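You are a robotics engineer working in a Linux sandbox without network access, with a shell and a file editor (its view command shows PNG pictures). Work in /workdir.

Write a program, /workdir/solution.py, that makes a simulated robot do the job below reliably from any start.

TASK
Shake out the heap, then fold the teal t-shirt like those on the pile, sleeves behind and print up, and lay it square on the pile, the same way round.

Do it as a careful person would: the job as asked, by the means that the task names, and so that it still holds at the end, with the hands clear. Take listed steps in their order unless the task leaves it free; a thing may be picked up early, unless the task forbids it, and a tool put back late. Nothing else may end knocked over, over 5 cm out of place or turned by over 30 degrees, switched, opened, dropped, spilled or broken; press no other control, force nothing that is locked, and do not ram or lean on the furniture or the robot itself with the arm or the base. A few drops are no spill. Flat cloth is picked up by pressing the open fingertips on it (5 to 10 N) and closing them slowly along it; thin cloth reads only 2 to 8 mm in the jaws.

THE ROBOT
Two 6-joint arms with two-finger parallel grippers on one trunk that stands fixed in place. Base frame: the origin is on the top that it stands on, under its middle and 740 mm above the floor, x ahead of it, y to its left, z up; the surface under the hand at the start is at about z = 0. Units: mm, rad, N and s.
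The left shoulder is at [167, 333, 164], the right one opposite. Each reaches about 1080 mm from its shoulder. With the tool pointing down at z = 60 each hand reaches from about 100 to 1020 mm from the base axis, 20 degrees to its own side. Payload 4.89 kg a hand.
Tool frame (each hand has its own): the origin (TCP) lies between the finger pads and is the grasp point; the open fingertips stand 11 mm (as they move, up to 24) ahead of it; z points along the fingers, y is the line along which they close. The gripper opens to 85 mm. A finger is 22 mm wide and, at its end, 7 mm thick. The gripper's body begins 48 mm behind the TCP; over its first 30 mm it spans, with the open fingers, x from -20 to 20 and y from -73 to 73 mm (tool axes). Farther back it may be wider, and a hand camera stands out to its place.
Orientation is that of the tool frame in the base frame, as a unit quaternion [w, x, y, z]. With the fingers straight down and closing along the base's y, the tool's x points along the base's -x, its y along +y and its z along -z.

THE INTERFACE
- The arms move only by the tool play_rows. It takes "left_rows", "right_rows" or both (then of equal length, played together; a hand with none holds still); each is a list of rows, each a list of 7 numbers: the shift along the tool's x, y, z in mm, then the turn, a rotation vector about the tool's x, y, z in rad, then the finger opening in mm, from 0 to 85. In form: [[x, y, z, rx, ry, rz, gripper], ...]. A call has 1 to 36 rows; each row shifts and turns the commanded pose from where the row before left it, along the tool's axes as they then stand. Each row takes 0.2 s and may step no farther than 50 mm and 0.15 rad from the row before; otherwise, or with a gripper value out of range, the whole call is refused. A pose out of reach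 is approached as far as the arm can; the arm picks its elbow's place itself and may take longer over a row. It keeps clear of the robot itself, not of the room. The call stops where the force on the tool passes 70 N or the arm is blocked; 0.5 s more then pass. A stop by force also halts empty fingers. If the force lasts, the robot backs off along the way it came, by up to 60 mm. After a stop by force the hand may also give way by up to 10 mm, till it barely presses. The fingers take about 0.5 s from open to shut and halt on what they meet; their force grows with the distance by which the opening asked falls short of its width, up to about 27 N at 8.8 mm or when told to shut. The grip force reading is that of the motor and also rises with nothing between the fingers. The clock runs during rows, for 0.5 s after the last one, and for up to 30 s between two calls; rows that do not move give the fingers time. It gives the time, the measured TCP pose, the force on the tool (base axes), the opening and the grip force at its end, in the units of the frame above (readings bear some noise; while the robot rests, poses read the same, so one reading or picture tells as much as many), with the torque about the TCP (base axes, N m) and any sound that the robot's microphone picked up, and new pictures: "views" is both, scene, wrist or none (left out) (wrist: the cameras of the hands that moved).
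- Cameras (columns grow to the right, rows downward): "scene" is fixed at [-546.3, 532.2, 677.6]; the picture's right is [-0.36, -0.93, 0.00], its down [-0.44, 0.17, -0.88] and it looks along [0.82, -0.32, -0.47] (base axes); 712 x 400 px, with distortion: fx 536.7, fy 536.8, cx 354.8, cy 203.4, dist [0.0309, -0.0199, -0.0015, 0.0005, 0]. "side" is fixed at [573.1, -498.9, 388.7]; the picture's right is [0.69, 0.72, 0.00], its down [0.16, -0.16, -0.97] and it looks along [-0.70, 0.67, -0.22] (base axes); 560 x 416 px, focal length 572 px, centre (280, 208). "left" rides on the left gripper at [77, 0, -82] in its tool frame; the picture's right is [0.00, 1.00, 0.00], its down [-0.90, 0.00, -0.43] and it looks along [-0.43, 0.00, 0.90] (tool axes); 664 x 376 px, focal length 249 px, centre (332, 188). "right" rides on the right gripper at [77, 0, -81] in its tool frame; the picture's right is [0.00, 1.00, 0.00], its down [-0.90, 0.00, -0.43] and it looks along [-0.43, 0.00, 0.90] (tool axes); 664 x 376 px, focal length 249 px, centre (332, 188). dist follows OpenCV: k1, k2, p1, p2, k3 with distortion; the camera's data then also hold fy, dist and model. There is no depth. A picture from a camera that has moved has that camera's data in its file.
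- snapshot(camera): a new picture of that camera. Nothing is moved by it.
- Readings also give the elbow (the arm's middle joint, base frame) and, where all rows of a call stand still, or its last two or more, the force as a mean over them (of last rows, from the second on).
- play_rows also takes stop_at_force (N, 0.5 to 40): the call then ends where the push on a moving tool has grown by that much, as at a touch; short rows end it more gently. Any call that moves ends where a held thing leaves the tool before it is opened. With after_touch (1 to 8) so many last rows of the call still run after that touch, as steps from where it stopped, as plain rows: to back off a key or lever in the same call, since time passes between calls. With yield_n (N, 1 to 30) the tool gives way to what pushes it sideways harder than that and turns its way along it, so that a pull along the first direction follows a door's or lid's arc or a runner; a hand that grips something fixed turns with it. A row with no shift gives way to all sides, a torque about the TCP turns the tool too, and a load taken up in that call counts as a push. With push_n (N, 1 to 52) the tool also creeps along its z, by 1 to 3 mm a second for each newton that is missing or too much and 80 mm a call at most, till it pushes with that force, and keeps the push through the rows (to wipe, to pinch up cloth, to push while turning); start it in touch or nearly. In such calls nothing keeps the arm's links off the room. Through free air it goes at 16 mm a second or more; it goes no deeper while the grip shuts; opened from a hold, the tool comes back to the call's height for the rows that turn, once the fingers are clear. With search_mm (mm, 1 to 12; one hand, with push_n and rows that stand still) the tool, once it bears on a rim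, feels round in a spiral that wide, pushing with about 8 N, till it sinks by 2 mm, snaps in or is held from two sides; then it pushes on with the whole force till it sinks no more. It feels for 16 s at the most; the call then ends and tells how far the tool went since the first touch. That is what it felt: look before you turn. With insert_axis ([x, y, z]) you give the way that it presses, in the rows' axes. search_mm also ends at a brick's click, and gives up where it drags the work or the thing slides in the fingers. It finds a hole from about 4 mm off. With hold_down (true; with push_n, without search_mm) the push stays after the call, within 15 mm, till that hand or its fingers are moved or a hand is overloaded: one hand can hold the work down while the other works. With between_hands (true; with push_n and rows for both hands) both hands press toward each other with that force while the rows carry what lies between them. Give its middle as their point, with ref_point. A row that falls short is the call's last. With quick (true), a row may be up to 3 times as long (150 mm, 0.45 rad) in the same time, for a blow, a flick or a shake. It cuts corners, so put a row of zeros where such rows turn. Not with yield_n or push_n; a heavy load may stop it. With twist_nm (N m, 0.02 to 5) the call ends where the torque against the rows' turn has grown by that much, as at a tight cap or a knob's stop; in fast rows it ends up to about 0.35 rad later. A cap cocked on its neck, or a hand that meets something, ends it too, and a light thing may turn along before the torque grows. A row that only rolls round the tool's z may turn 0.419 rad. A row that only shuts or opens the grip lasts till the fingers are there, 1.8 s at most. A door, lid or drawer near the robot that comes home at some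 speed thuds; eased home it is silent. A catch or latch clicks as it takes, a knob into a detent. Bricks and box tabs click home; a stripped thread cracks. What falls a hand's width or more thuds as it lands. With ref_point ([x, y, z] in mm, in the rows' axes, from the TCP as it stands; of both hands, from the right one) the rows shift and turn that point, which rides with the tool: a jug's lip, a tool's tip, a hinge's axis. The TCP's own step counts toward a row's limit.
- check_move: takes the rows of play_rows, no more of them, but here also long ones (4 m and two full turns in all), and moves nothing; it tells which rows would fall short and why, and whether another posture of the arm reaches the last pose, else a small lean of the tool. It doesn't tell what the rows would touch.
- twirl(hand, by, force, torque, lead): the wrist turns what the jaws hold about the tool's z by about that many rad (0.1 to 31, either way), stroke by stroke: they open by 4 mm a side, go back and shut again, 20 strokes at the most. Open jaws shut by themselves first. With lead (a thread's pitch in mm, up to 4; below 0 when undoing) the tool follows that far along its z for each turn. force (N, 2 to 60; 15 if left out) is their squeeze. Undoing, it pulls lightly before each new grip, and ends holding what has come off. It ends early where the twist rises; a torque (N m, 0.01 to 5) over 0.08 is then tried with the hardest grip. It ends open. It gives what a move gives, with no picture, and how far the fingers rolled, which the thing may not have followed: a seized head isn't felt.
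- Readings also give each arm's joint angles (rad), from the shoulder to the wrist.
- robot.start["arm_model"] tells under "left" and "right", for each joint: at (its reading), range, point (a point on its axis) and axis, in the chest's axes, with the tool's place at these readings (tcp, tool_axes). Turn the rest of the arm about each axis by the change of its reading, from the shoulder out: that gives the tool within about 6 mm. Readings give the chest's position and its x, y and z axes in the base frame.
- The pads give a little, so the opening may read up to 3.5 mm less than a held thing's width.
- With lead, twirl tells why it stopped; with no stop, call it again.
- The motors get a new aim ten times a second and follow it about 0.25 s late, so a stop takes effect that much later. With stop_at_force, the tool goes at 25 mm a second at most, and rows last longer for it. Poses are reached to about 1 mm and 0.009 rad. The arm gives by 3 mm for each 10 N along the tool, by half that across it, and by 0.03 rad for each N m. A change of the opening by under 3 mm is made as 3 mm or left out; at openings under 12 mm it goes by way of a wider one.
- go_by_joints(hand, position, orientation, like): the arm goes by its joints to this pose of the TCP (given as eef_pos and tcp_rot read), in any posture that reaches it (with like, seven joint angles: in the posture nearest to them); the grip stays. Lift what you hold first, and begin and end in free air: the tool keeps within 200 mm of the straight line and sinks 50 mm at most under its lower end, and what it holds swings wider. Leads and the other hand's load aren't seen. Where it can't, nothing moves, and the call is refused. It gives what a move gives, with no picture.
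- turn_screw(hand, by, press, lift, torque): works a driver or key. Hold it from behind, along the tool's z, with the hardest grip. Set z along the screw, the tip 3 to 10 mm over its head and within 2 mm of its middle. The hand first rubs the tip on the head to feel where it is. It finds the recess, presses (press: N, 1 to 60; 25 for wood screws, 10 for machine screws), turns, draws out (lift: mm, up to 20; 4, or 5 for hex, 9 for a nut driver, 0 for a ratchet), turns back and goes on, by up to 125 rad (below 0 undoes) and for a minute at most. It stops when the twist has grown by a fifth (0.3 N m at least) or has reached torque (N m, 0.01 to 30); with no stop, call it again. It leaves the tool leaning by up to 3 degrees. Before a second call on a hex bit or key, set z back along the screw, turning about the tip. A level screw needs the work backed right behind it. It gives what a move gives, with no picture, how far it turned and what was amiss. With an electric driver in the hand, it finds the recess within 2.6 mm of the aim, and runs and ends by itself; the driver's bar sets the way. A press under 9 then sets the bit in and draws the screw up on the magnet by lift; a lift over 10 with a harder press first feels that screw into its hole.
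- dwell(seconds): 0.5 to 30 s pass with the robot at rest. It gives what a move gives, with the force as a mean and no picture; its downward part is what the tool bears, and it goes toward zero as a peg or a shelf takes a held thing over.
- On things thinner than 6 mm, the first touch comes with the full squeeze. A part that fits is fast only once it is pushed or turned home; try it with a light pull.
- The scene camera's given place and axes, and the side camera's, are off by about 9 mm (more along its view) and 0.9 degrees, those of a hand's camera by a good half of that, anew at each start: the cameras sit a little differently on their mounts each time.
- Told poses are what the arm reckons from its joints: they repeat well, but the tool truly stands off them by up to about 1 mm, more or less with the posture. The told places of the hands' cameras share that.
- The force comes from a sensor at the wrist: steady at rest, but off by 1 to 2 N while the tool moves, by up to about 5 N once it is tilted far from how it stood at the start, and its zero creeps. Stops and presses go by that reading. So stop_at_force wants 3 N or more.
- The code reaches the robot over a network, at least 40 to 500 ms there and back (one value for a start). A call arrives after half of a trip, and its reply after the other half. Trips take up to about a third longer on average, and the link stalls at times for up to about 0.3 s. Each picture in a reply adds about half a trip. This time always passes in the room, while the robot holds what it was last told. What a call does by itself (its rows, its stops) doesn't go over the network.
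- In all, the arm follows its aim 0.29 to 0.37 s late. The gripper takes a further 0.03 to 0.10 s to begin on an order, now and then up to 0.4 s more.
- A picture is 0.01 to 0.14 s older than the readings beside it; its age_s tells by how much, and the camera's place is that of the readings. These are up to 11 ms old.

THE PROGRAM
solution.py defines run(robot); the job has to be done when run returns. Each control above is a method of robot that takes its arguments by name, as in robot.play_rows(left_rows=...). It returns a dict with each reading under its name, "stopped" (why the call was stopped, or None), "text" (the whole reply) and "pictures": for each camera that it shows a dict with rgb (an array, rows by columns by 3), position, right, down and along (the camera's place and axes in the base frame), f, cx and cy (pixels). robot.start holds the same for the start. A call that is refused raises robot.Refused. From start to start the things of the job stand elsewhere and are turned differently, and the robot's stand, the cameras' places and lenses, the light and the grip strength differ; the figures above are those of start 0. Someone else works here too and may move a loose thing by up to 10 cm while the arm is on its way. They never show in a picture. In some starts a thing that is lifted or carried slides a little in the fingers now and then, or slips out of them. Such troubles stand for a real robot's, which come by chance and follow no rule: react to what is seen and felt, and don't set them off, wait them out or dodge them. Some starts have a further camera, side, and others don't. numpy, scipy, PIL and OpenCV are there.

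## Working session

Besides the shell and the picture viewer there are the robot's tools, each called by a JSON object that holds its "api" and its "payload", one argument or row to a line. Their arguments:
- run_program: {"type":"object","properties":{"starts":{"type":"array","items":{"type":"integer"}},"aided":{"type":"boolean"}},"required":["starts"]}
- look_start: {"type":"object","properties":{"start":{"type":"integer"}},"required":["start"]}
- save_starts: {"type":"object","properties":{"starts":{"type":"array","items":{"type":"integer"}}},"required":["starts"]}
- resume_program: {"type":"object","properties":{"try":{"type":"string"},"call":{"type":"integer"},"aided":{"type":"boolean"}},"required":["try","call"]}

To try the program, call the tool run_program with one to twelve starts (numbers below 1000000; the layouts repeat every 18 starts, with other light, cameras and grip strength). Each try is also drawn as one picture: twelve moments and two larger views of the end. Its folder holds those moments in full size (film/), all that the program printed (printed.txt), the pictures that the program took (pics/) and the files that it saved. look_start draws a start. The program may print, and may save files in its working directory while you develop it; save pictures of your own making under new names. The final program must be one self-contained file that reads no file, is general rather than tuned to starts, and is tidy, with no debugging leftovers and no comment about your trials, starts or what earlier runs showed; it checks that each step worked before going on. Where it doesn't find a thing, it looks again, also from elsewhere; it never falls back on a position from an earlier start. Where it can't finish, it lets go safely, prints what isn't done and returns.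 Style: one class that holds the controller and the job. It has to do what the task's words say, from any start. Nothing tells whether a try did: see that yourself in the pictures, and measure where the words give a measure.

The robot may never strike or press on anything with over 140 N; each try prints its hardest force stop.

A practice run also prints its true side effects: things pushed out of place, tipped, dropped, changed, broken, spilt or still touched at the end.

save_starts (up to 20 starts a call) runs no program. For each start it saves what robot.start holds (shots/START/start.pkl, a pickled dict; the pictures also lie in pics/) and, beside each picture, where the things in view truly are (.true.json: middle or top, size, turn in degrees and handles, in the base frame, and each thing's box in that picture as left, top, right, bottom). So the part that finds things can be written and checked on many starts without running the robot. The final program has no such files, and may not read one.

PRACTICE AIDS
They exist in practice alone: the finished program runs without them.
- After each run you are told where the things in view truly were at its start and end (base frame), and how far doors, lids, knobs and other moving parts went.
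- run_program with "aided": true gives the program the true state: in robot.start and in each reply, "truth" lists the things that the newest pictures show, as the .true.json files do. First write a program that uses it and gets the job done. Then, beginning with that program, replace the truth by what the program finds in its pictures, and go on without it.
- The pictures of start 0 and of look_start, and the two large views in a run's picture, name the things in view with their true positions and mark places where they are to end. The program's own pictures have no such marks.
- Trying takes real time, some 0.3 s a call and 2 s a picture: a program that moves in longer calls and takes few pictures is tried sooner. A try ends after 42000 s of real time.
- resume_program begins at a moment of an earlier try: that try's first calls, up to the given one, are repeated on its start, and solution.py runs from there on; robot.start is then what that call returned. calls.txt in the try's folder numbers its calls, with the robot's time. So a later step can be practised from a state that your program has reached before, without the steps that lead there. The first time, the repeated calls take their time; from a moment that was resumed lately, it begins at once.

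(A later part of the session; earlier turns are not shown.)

{"api": "resume_program", "payload": {
  "try": "026_start113",
  "call": 171,
  "aided": true
}}

```text
start 113: the program ran to its end; ended at 365 s after 22 calls; force stops 0; side effects: none; picture: runs/033_start113/film.png
truly, at the start (base frame, mm): teal t-shirt middle [176.0, 40.0, 35.0], its own corners (two of the hem, then the upper outer ends) [[257.0, 35.0, 2.0], [181.0, 17.0, 1.0], [159.0, 138.0, 1.0], [237.0, -33.0, 3.0]], the middle of its top edge [85.0, 93.0, 2.0], 17% lying open; washing tub middle [337.0, 472.0, 30.0], turned 9.0 degrees; boxed spool middle [490.0, 850.0, 315.0], turned 0.0 degrees; boxed spool middle [660.0, 852.0, 315.0], turned 0.0 degrees; folded teal t-shirt middle [372.0, -346.0, 52.0], turned -90.0 degrees; folded teal t-shirt middle [384.0, -346.0, 31.0], turned -89.0 degrees
truly, at the end (base frame, mm): teal t-shirt middle [374.0, -347.0, 74.0], its own corners (two of the hem, then the upper outer ends) [[499.0, -282.0, 67.0], [477.0, -420.0, 65.0], [412.0, -313.0, 70.0], [386.0, -367.0, 71.0]], the middle of its top edge [493.0, -338.0, 65.0], 28% lying open; folded teal t-shirt middle [375.0, -346.0, 52.0], turned -90.0 degrees; folded teal t-shirt middle [387.0, -346.0, 31.0], turned -88.0 degrees; washing tub middle [337.0, 472.0, 30.0], turned 9.0 degrees; folded teal t-shirt middle [378.0, -343.0, 10.0], turned -91.0 degrees; boxed spool middle [490.0, 850.0, 315.0], turned 0.0 degrees; boxed spool middle [405.0, 857.0, 315.0], turned 0.0 degrees; boxed spool middle [320.0, 853.0, 315.0], turned 0.0 degrees
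```

```bash
cd /workdir; ls; ls dev; grep -E '^(placing|END|>>)' runs/033_start113/log.txt; wc -l dev/*.py
```

```text
dev
dev_011
dev_015
dev_020
dev_021
dev_022
dev_023
dev_024
dev_025
dev_026
pics
runs
shots
solution.py
start0
tmp
a_arm.py
b_see.py
base.py
build.sh
c_shirt.py
close.py
core.py
d_job.py
dev.py
e1.py
e2.py
e3.py
e4.py
e5.py
e6.py
e7.py
ends.py
fake.py
final.sh
flaps.py
hems.py
hooks.py
kin.py
looks.py
mont.py
sh.py
snap.py
spans.py
stages.py
unf.py
viz.py
x1.py
x2.py
x3.py
x4.py
x5.py
x6.py
x7.py
z_run.py
END a top 98.0 corners [[-119.2, -95.6], [97.6, -103.2], [113.5, 92.4], [-108.5, 97.2]] [82.0, 91.0, 70.0, 81.0] hem [[122.4, 61.1], [93.7, -74.0]] neck [107.5, 5.6] 70.0
placing rise 24.2 printed 0.96 fill 0.97 ext [-118.0, 118.0, -105.0, 112.0] mark [-67.7, 3.7] turn -2.0
>> draw_taut
>> draw_taut
placing rise 23.6 printed 1.05 fill 0.97 ext [-110.0, 125.0, -105.0, 111.0] mark [-56.8, 5.0] turn -1.3
END b top 95.0 corners [[-106.3, -98.0], [109.6, -103.6], [119.5, 92.2], [-99.5, 96.9]] [86.0, 81.0, 66.0, 85.0] hem [[128.4, 61.9], [101.6, -75.3]] neck [120.5, 6.1] 65.0
   487 dev/a_arm.py
   325 dev/b_see.py
   131 dev/base.py
   182 dev/c_shirt.py
     9 dev/close.py
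   371 dev/core.py
   450 dev/d_job.py
    92 dev/dev.py
    12 dev/e1.py
    13 dev/e2.py
    31 dev/e3.py
    78 dev/e4.py
    28 dev/e5.py
   107 dev/e6.py
    15 dev/e7.py
    20 dev/ends.py
    30 dev/fake.py
    22 dev/flaps.py
    14 dev/hems.py
    21 dev/hooks.py
    33 dev/kin.py
    43 dev/looks.py
    13 dev/mont.py
    23 dev/sh.py
    11 dev/snap.py
    17 dev/spans.py
    31 dev/stages.py
    21 dev/unf.py
    26 dev/viz.py
    16 dev/x1.py
    10 dev/x2.py
    15 dev/x3.py
    29 dev/x4.py
    34 dev/x5.py
    13 dev/x6.py
    16 dev/x7.py
     7 dev/z_run.py
  2796 total
```

```bash
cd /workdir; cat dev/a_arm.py
```

```text
"""Shakes out a heaped t-shirt, folds it and lays it on the pile of folded ones.

A hand's pose is [x, y, z, yaw, lean x, lean y, opening]: the place of the shut fingertips (mm), the turn
about the vertical and the way the fingers point off straight down (degrees), and the finger opening (mm).
Pictures are spread over a grid on the table, on which all things are found.
"""
import itertools
from contextlib import suppress
from functools import partial
from types import SimpleNamespace

import cv2
import numpy as np
from scipy.optimize import least_squares
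from scipy.spatial.transform import Rotation

HANDS = ("left", "right")
SIDE = {"left": 1.0, "right": -1.0}
X, Y, Z, YAW, LEAN_X, LEAN_Y, GRIP = range(7)
LEAN, TURNS = slice(LEAN_X, GRIP), slice(YAW, GRIP)
PATIENCE = 1500.0  # seconds after which no new try at spreading the shirt is begun
TIP = 24.0  # from the tool's origin to the shut fingertips (mm)
BERTH = np.array([-5] * 13 + [0] * 10 + [42] * 7 + [0] * 3)  # extra room that each sphere round an arm wants from the other arm
CELL = 2.0
GRID_X, GRID_Y = np.meshgrid(np.arange(0, 860, CELL), np.arange(-640, 780, CELL), indexing="ij")
# Half of the flat shirt's outline: distance down from the top of the neck, and sideways from the middle (mm).
OUTLINE = np.array([(16, 0), (11, 35), (0, 55), (43, 153), (116, 274), (208, 222), (199, 178), (270, 177), (484, 173), (484, 0)], float)
NAPE, NECK, SHOULDER, CUFF, ARMPIT, WAIST, HEM, HEM_MIDDLE = 0, 2, 3, 4, 6, 7, 8, 9
LENGTH, WIDTH, LAYER = OUTLINE[HEM, 0], 2 * OUTLINE[HEM, 1], 1.3
CUFF_SPAN = 512.0  # hands that can stretch the shirt this far hold it by both cuffs
PRINT_DEPTH = 171.0  # from the top of the neck to the middle of the print's warm colours


def unit(v):
    v = np.asarray(v, float)
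    return v / max(np.linalg.norm(v), 1e-9)


def across(v):
    return np.array([-v[1], v[0]])


def heading(degrees):
    return np.array([np.cos(np.radians(degrees)), np.sin(np.radians(degrees))])


def bearing(v):
    return np.degrees(np.arctan2(v[1], v[0]))


def wrap(angle, near=0.0, period=360.0):
    return (angle - near + period / 2) % period - period / 2 + near


def apart(a, b):
    return np.linalg.norm(np.asarray(a)[..., :2] - np.asarray(b)[..., :2], axis=-1)


class Trouble(Exception):
    """A step did not come out as planned."""


# An outline that makes no sense shows as one of the last two.
MISHAPS = (Trouble, ValueError, IndexError)


class ShirtFolder:
    def __init__(self, robot):
        self.robot = robot
        self.state = robot.start
        self.base = {h: np.array(robot.start["arm_model"][h]["point"][0][:2], float) for h in HANDS}
        self.grip = {h: min(85.0, self.width(h)) for h in HANDS}
        self.random = np.random.default_rng(0)
        self.mount = {}
        self.wall, self.shelf = 700.0, 690.0
        self.clutter = np.zeros(GRID_X.shape, bool)
        self.free = np.full(GRID_X.shape, 999.0)
        self.clutter_top = 62.0
        self.pile = None
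        self.middle = 60.0
        self.site = None
        self.tried_sites = []
        self.gripping = []
        self.held = []
        self.history = []
        self.span = 0.0

    # ------------------------------------------------------------------ the arms' model

    @staticmethod
    def rotations(poses):
        poses = np.atleast_2d(poses)
        zero = np.zeros(len(poses))
        lean = Rotation.from_rotvec(np.radians(np.column_stack([poses[:, LEAN_Y], -poses[:, LEAN_X], zero])))
        spin = Rotation.from_rotvec(np.radians(np.column_stack([zero, zero, poses[:, YAW]])))
        return (lean * spin).as_matrix() @ np.diag([-1.0, 1.0, -1.0])

    @staticmethod
    def retreat(opening):
        """How far the open fingertips stand behind the shut ones."""
        return 57.0 * (1 - np.sqrt(1 - (max(opening / 2 - 5, 0) / 57.0) ** 2))

    def width(self, hand):
        return self.state[hand + "_grip_width"]

    def force(self, hand):
        return np.array(self.state[hand + "_ft_force"], float)

    def pose(self, hand):
        w, x, y, z = self.state[hand + "_tcp_rot"]
        rot = Rotation.from_quat([x, y, z, w]).as_matrix()
        tip = np.array(self.state[hand + "_eef_pos"], float) + TIP * rot[:, 2]
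        lean = unit(rot[:2, 2]) * np.degrees(np.arccos(np.clip(-rot[2, 2], -1, 1)))
        upright = Rotation.from_rotvec(np.radians([-lean[1], lean[0], 0])).as_matrix() @ rot
        joints = np.degrees(self.state[hand + "_joint angles"])
        yaw = wrap(bearing(-upright[:2, 0]), SIDE[hand] * (joints[-1] - joints[0]))
        return np.array([*tip, yaw, *lean, self.grip[hand]])

    def poses(self):
        return {h: self.pose(h) for h in HANDS}

    def skeleton(self, hand, poses):
        """Spheres that wrap the arm at these poses, and how far each pose is from a limit or a thing (mm)."""
        poses = np.atleast_2d(poses)
        side, up = SIDE[hand], np.array([0.0, 0.0, 1.0])
        tx, ty, tz = np.moveaxis(self.rotations(poses), 2, 0)
        tip = poses[:, :3]
        wrist = tip - (242 + TIP) * tz
        foot = np.array([*self.base[hand], 164.0])
        offset = wrist - foot
        rho = np.hypot(offset[:, 0], offset[:, 1])
        pan = np.arctan2(offset[:, 1], offset[:, 0]) + side * np.arcsin(np.minimum(134 / rho, 1))
        out = np.column_stack([np.cos(pan), np.sin(pan), 0 * pan])
        inward = side * np.cross(out, up)
        link = side * np.cross(inward, tz)
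        link /= np.linalg.norm(link, axis=1, keepdims=True)
        knuckle = wrist - 100 * link
        r, h = ((knuckle - foot) * out).sum(1), knuckle[:, 2] - foot[2]
        span = np.hypot(r, h)
        rise = np.arctan2(r, h) - np.arccos(np.clip((425 ** 2 + span ** 2 - 392 ** 2) / (850 * span), -1, 1))
        elbow = foot + 425 * (np.sin(rise)[:, None] * out + np.cos(rise)[:, None] * up)
        cuff, shoulder = knuckle - 127 * inward, foot + 138 * inward
        roll = wrap(np.degrees(np.arctan2((link * ty).sum(1), -(link * tx).sum(1))), np.degrees(pan) - poses[:, YAW])
        half = poses[:, GRIP, None] / 2
        tool = [(tip - 9 * tz + k * (half + 3) * ty, 13) for k in (-1, 1)]
        tool += [(tip - 55 * tz + k * (20 + 0.8 * half) * ty, 21) for k in (-1, 1)]
        tool += [(tip - 80 * tz + k * (16 + 0.7 * half) * ty, 30) for k in (-1, 1)]
        tool += [(tip - 112 * tz + 84 * tx, 34), (tip - 135 * tz + 50 * tx, 22)]
        tool += [(tip - d * tz, 44) for d in (135, 180, 225, 275)] + [(wrist - 50 * link, 44)]
        fore = [(knuckle - 10 * link, 46), (knuckle - 65 * inward, 44), (cuff, 48)]
        fore += [(cuff + (elbow - cuff) * t, 42 + 14 * t) for t in (0.17, 0.34, 0.5, 0.67, 0.84, 1.0)]
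        upper = [(elbow + 70 * inward, 60), (elbow + 145 * inward, 62)]
        upper += [(shoulder + (elbow - foot) * t, 48) for t in (0.17, 0.34, 0.5, 0.67, 0.84)]
        upper += [(shoulder + 10 * inward, 64), (foot + 70 * inward, 62), (foot + 0 * out, 64), (foot - 110 * up + 0 * out, 76)]
        parts = tool + fore + upper
        centres = np.stack([c for c, _ in parts], 1)
        radii = np.array([r for _, r in parts], float)
        n, m = len(tool), len(tool) + len(fore)
        own = np.minimum(self.gap(centres[:, :n + 1], radii[:n + 1], centres[:, m + 2:], (radii + 0.5 * BERTH)[m + 2:]),
                         self.gap(centres[:, :n - 1], radii[:n - 1], centres[:, n + 3:m], radii[n + 3:m]))
        own = np.minimum(own, self.gap(centres[:, 6:8], radii[6:8], centres[:, n + 2:n + 3], radii[n + 2:n + 3]))
        post = np.array([[[-0.08 * z, 0.0, z] for z in range(0, 960, 55)]])
        things = np.hypot(self.lookup(self.free, centres[:, :m]).clip(0), np.maximum(centres[:, :m, 2] - self.clutter_top, 0))
        margins = [own - 12, 808 - span, span - 165, rho - 175, 3 * (168 - np.abs(roll)),
                   self.gap(centres[:, :m + 2], radii[:m + 2], post, np.full(post.shape[1], 50.0)) - 10,
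                   (things - radii[:m]).min(1), (centres[:, 2:m, 2] - radii[2:m]).min(1),
                   self.wall - 8 - (centres[..., 0] + radii).max(1),
                   self.shelf - 8 - (centres[..., 1] + radii).max(1)]
        return centres, radii + BERTH, np.min(margins, 0)

    @staticmethod
    def gap(a, ra, b, rb):
        distance = np.linalg.norm(a[..., :, None, :] - b[..., None, :, :], axis=-1)
        return (distance - ra[:, None] - rb).min((-1, -2))

    def room(self, poses):
        """The room (mm) of the left arm, of the right arm and between the two, at each pair of poses."""
        (a, ra, ma), (b, rb, mb) = (self.skeleton(h, poses[h]) for h in HANDS)
        return np.array(np.broadcast_arrays(ma, mb, self.gap(a, ra, b, rb) - 15))

    def clearance(self, tracks):
        """The least room that the arms have along these waypoints, a tight first one left aside."""
        room = self.room(self.sample(tracks, 28.0, 10.0))
        return (room[:, 1:] - np.minimum(room[:, :1], 0)).min()

    def ease(self, tracks, others=None, wanted=11.0):
        """These waypoints with the hands turned and leant just as far as it takes to give the arms room."""
        tracks = {h: np.array(t, float) for h, t in tracks.items()}
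        still = {h: (others or self.poses())[h] for h in HANDS if h not in tracks}
        scale = np.array([22.0, 11.0, 11.0])
        best = np.zeros((len(tracks), 3))
        for i in range(len(next(iter(tracks.values())))):
            before = best
            off_base = np.array([[0, *unit(self.base[h] - t[i, :2]) * max(270 - apart(t[i], self.base[h]), 0) / 60] for h, t in tracks.items()])
            for spread in (0.0, 1.6, 1.1, 0.7, 0.45, 0.3, 0.18):
                tries = best + spread * self.random.normal(size=(70 if spread else 3, *best.shape))
                tries[:3] = best, 0.5 * best, off_base
                poses = {h: t[i] + np.pad(tries[:, k] * scale, ((0, 0), (3, 1))) for k, (h, t) in enumerate(tracks.items())}
                lack = np.maximum(wanted - self.room({**still, **poses}), 0)
                cost = (lack ** 2).sum(0) / 5 + (tries ** 2 + 0.6 * (tries - before) ** 2).sum((1, 2))
                best = tries[cost.argmin()]
                if cost.min() < 1.5:
                    break
            for k, track in enumerate(tracks.values()):
                track[i, TURNS] += best[k] * scale
        return {h: list(t) for h, t in tracks.items()}

    # ------------------------------------------------------------------ motion

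    def complete(self, tracks, start=None):
        """Both hands' waypoints from where they stand; a hand with none, or with fewer, holds still."""
        count = max(len(t) for t in tracks.values())
        full = {}
        for hand, pose in (start or self.poses()).items():
            track = [pose, *tracks.get(hand, [])]
            full[hand] = np.array(track + track[-1:] * (count + 1 - len(track)), float)
        return full

    @staticmethod
    def sample(tracks, step, turn):
        change = np.array([np.diff(t, axis=0) for t in tracks.values()])
        spin, tilt = np.abs(change[..., YAW]), np.linalg.norm(change[..., LEAN], axis=2)
        swing = np.sqrt(spin ** 2 + tilt ** 2 + 0.8 * spin * tilt)
        length = np.linalg.norm(change[..., :3], axis=2) + TIP * np.radians(tilt + 0.6 * spin)
        counts = np.ceil(np.maximum(length / step, swing / turn).max(0) - 1e-6).clip(1).astype(int)
        times = np.concatenate([[0]] + [i + np.arange(1, n + 1) / n for i, n in enumerate(counts)])
        return {h: np.column_stack([np.interp(times, np.arange(len(t)), c) for c in t.T]) for h, t in tracks.items()}

    def rows(self, tracks, step, turn):
        rows = {}
        for hand, poses in self.sample(tracks, step, turn).items():
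            rot = self.rotations(poses)
            tcp = poses[:, :3] - TIP * rot[:, :, 2]
            shift = np.einsum("nji,nj->ni", rot[:-1], np.diff(tcp, axis=0))
            twist = Rotation.from_matrix(rot[:-1].transpose(0, 2, 1) @ rot[1:]).as_rotvec()
            rows[hand + "_rows"] = np.column_stack([shift, twist, poses[1:, GRIP].clip(0, 85)]).tolist()
        return rows

    def permitted(self, tracks):
        """Whether the robot itself finds these waypoints in reach."""
        full = self.complete(tracks)
        for step in (80, 120, 200, 400):
            rows = self.rows(full, step, step / 4)
            if len(rows["left_rows"]) <= 36:
                break
        try:
            reply = self.robot.check_move(**{k: v[:36] for k, v in rows.items()})
        except self.robot.Refused:
            return True
        return not any("fall short" in key for key in reply)

    def play(self, tracks, step=110.0, turn=20.0, views="none", check=True, **options):
        """Moves the hands through their waypoints, `step` mm and `turn` degrees a row at most."""
        full = self.complete(tracks)
        if check and self.clearance(full) < -8:
            raise Trouble("no clear way for the arms")
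        if step > 48 or turn > 8:
            options["quick"] = True
        rows = self.rows({h: full[h] for h in tracks}, step, turn)
        count = len(next(iter(rows.values())))
        for first in range(0, count, 36):
            part = {k: v[first:first + 36] for k, v in rows.items()}
            self.send(**part, views=views if first + 36 >= count else "none", **options)
            if self.state["stopped"]:
                break
        if self.state["stopped"] and "stop_at_force" not in options:
            raise Trouble(self.state["stopped"])
        if not options.keys() & {"stop_at_force", "push_n"}:
            if any(np.linalg.norm(self.pose(h)[:3] - full[h][-1, :3]) > 25 for h in tracks):
                raise Trouble("a hand fell short")

    def send(self, **call):
        try:
            self.state = self.robot.play_rows(**call)
        except self.robot.Refused as refusal:
            raise Trouble(f"a move was refused: {refusal}") from None
        self.grip.update({h: call[h + "_rows"][-1][-1] for h in HANDS if h + "_rows" in call})

    @staticmethod
    def vary(pose, shift=(), z=None, grip=None):
        pose = np.array(pose, float)
        pose[:len(shift)] += shift
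        if z is not None:
            pose[Z] = z
        if grip is not None:
            pose[GRIP] = grip
        return pose

    def rest(self, hand):
        return np.array([420, 40 + 400 * SIDE[hand], 380, 0, 0, 0, 85.0])

    def route(self, goals, height=150.0, patience=0):
        """A clear way to these poses that crosses the table no lower than `height`, or None."""
        now = self.poses()
        lift = {h: self.vary(now[h], z=max(now[h][Z], 60)) for h in goals}
        rise = {h: self.vary(now[h], z=max(now[h][Z], height)) for h in goals}
        over = {h: self.vary(goals[h], z=max(goals[h][Z], height)) for h in goals}
        home = {h: np.array([450, 30 + 300 * SIDE[h], 300, -20 * SIDE[h], 0, 0, now[h][GRIP]]) for h in goals}

        def detour(start):
            noise = [60, 60, 60, 25, 12, 12, 0] * self.random.normal(size=(len(goals), 7))
            via = {h: start[h] + (home[h] - start[h]) * self.random.random() + n for h, n in zip(goals, noise)}
            return {h: self.vary(pose, z=max(pose[Z], height)) for h, pose in via.items()}

        def ways():
            for stops in ([rise, over], [rise, home, over], [lift, over], [lift, home, over]):
                for order in [(None,) * 2] + list(itertools.product(goals, repeat=2)):
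                    way = [stops[0]]
                    for start, end, first in zip(stops, stops[1:], order):
                        way += [{h: end[h] if first in (None, h) else start[h] for h in goals}, end]
                    yield way + [goals]
            for _ in range(patience):
                yield [lift, detour(rise), detour(over), over, goals]

        refusals = 0
        for way in ways():
            way = [b for a, b in zip([now] + way, way) if any(np.abs(a[h] - b[h]).max() > 0.5 for h in goals)] or [goals]
            tracks = {h: [stop[h] for stop in way] for h in goals}
            if self.clearance(self.complete(tracks)) >= -3:
                if self.permitted(tracks):
                    return tracks
                refusals += 1
                if refusals > 3 + patience / 20:
                    break
        return None

    def travel(self, goals, views="none"):
        """Takes the hands to these poses and lets them come to rest there."""
        for tries_left in (1, 0):
            way = self.route(goals, 150 if tries_left else 260, patience=600)
            try:
                if way is None:
                    raise Trouble("no clear way for the arms")
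                return self.play({h: track + track[-1:] * 2 for h, track in way.items()}, step=130, turn=24, views=views)
            except Trouble:
                if not tries_left:
                    raise

    # ------------------------------------------------------------------ grasping

    @staticmethod
    def corner_spot(corner, depth=16.0, opening=38.0, floor=0.0):
        """A place to gather a corner: the jaws close across it."""
        return SimpleNamespace(point=corner.point - depth * corner.outward, outward=corner.outward, opening=opening, layers=0, floor=floor)

    @staticmethod
    def edge_spot(edge, outward, layers, depth, beyond=7.0, floor=0.0):
        """A place to take all layers of an edge: one finger pins them `depth` inside it, the other sweeps them in."""
        return SimpleNamespace(point=edge - depth * outward, outward=outward, opening=depth + beyond, layers=layers, floor=floor)

    def closing(self, spot, grasp, opening):
        """The pose at this opening on the way to a grasp, with the fingertips touching."""
        pose = self.vary(grasp, grip=opening)
        sideways = np.radians(np.linalg.norm(grasp[LEAN]))
        pose[Z] = spot.floor + 10 * np.sin(sideways) - self.retreat(opening) * np.cos(sideways)
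        if spot.layers:
            gap = max(opening, 2.4 * LAYER * spot.layers - 3)
            tilt = np.arcsin(max(LAYER * spot.layers - 1.5, 0) / (gap + 7))
            pose[:2] += gap / 2 * np.cos(tilt) * spot.outward
            pose[Z] += LAYER * spot.layers - gap / 2 * np.sin(tilt)
            pose[LEAN] -= np.degrees(tilt) * spot.outward
        return pose

    def grasp_options(self, hand, spot):
        """Postures in which this hand can pinch at the spot, the spheres round the arm in each, and their cost."""
        poses, cost = [], []
        pan = bearing(spot.point - self.base[hand]) + 15 * SIDE[hand]
        swings, leans = ((0, 12, -12), (0, 6, -6, 13, -13, 22, -22)) if spot.layers else ((0, 22, -22), (0, 12, -12, 24, -24, 36, -36))
        for flip, swing, lean in itertools.product((0, 180), swings, leans):
            yaw = wrap(bearing(spot.outward) + 90 * bool(spot.layers) + flip + swing, pan)
            poses.append([*(spot.point + 8 * np.sign(lean) * heading(yaw)), 0, yaw, *(lean * heading(yaw)), 0])
            cost.append((abs(lean) + abs(swing) * 1.2) * (2 if spot.layers else 1) + abs(yaw - pan) / 12)
        starts = np.array([self.closing(spot, np.array(pose), spot.opening) for pose in poses])
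        centres, radii, margin = self.skeleton(hand, starts)
        keep = (margin > 0) & (self.skeleton(hand, starts + [0, 0, 60, 0, 0, 0, 0])[2] > 0)
        return np.array(poses)[keep], centres[keep], radii, (np.array(cost) - np.minimum(margin, 24) / 3)[keep]

    def plan_grasp(self, spots, sequel):
        """Picks hands and postures for pinching at the spots so that the moves after it are possible too.

        sequel(shut, spot_of) gives those moves' waypoints from the poses of the shut hands, or None.
        """
        choices = []
        for order in itertools.permutations(HANDS, len(spots)):
            options = [self.grasp_options(h, spot) for h, spot in zip(order, spots)]
            if any(len(option[0]) == 0 for option in options):
                continue
            reach = sum(apart(spot.point, self.base[h]) for h, spot in zip(order, spots)) / 15
            if len(order) == 1:
                choices += [(cost + reach, order, [pose]) for pose, cost in zip(options[0][0], options[0][3])]
                continue
            (pa, a, ra, ca), (pb, b, rb, cb) = options
            room = self.gap(a[:, None], ra, b[None], rb) - 12
            choices += [(ca[i] + cb[j] + reach - min(room[i, j], 30) / 3, order, [pa[i], pb[j]]) for i, j in np.argwhere(room > 0)]
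        if choices and max(self.grip.values()) > 30:
            # The robot checks a move with the fingers as they stand now.
            self.play({h: [self.vary(pose, grip=26)] for h, pose in self.poses().items()}, step=40, turn=8, check=False)
        tried = []
        cramped = any(self.lookup(self.free, spot.point) < 45 and spot.floor < 30 for spot in spots)
        rise = self.clutter_top + 18 if cramped else 22
        for _, order, poses in sorted(choices, key=lambda choice: choice[0]):
            yaws = np.array([pose[YAW] for pose in poses])
            if sum(order == o and np.abs(yaws - y).max() < 90 for o, y in tried) >= 2:
                continue
            tried.append((order, yaws))
            grasps, spot_of = dict(zip(order, poses)), dict(zip(order, spots))
            after = sequel({h: self.closing(spot_of[h], grasps[h], 0) for h in order}, spot_of)
            touch = {h: self.closing(spot_of[h], grasps[h], spot_of[h].opening) for h in order}
            hover = {h: self.vary(touch[h], (0, 0, rise)) if h in touch else self.rest(h) for h in HANDS}
            after = after and self.ease(after, hover)
            way = after and self.clearance(self.complete(after, hover)) > -3 and self.route(hover, patience=40)
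            if way and self.permitted({h: way[h] + ([touch[h], *after[h]] if h in touch else []) for h in HANDS}):
                return SimpleNamespace(grasps=grasps, spot_of=spot_of, way=way, tracks=after)
        return None

    def touch_down(self, goals, force):
        """Lowers the hands towards these poses, each till it presses with this force."""
        high = list(goals)
        for _ in range(2):
            self.play({h: [goals[h]] for h in high}, step=5.5, turn=8, check=False, stop_at_force=force)
            high = [h for h in goals if self.pose(h)[Z] > goals[h][Z] + 4 and self.force(h)[Z] < force / 3]
            if not high:
                break

    def pinch(self, plan, press=7.0):
        """Sets the open fingertips down on the planned spots and closes them along the cloth."""
        self.play(plan.way, step=130, turn=24)
        strokes = {h: np.array([self.closing(spot, plan.grasps[h], spot.opening * part) for part in (1, 1, 0.8, 0.6, 0.4, 0.2, 0, 0)])
                   for h, spot in plan.spot_of.items()}
        self.touch_down({h: self.vary(stroke[0], (0, 0, -1)) for h, stroke in strokes.items()}, 6)
        for hand, stroke in strokes.items():
            above = self.pose(hand)[Z] - stroke[0, Z]
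            if above > 22:
                raise Trouble("something lies under the fingers")
            stroke[:, Z] += above
            stroke[::2, :2] += 1.3 * heading(stroke[0, YAW])
        self.play({h: list(stroke) for h, stroke in strokes.items()}, step=40, turn=8, check=False, push_n=press)
        self.gripping = [h for h, spot in plan.spot_of.items() if spot.layers != 1]
        self.check_hold()

    def check_hold(self):
        """Makes sure that what was last pinched is still there; a single layer is too thin to be felt."""
        if any(self.width(h) < 0.8 for h in self.gripping):
            raise Trouble("the fingers hold no cloth")

    def release(self, wipes, gap=26.0):
        """Opens the fingers, draws each hand off along its wipe, which smooths the pinched bit, and lifts it.

        Where there is no room for the wipe, it is left out or goes the other way.
        """
        choices = [{}, {}, {}]
        for (tracks, share), (hand, wipe) in itertools.product(zip(choices, (1, 0, -1)), wipes.items()):
            now = self.vary(self.pose(hand), grip=self.width(hand) + gap)
            rise = gap / 2 * abs(np.radians(now[LEAN]) @ across(heading(now[YAW])))
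            tracks[hand] = [self.vary(now, (*wipe * share * part, rise + z)) for part, z in ((0.3, 0), (0.6, 1), (0.8, 3), (1, 12), (1, 45))]
        choices.insert(1, self.ease(choices[0], wanted=2))
        self.play(max(choices, key=lambda tracks: min(self.clearance(self.complete(tracks)), -3)), step=45, turn=8, check=False)

    def trail(self, hand, yaw):
        """Waypoints that raise what one hand holds and draw it out across the middle of the table."""
        side = SIDE[hand]
        return [[430, self.middle - 130 * side, 570, yaw, 20, -20 * side, 0], [470, self.middle - 230 * side, 540, yaw, 20, -25 * side, 0],
                [520, self.middle + 150 * side, 70, yaw, 0, 0, 0], [530, self.middle + 200 * side, 22, yaw, 0, 0, 0]]

    def set_down(self):
        """Brings cloth that hangs from the hands down onto the middle of the table."""
        now = self.poses()
        holding = [h for h in HANDS if self.grip[h] < 10 and self.width(h) > 0.8 and now[h][Z] > 140]
        choices = [{h: [self.vary(now[h], z=110)] for h in holding}] * bool(holding)
        if len(holding) == 1:
            choices.insert(0, {h: self.trail(h, now[h][YAW]) if h in holding else [self.rest(h)] * 4 for h in HANDS})
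        for tracks in map(self.ease, choices):
            if self.clearance(self.complete(tracks)) > -5 and self.permitted(tracks):
                return self.play(tracks, step=70)

    def let_go(self):
        """Lowers whatever is held, opens the hands and lifts them clear."""
        with suppress(Trouble):
            self.set_down()
        shut = {h: [self.vary(pose, (0, 0, z), grip=grip) for z, grip in ((8, 0), (11, 40), (14, 40))]
                for h, pose in self.poses().items() if pose[GRIP] < 10}
        if shut:
            with suppress(Trouble):
                self.play(shut, step=40, turn=8, check=False)
        with suppress(Trouble):
            back = {h: self.rotations(pose)[0, :, Z] * min(pose[Z] - 160, 0) for h, pose in self.poses().items()}
            self.play(self.ease({h: [self.vary(self.pose(h), back[h])] for h in HANDS}), step=45, turn=8, check=False)
```

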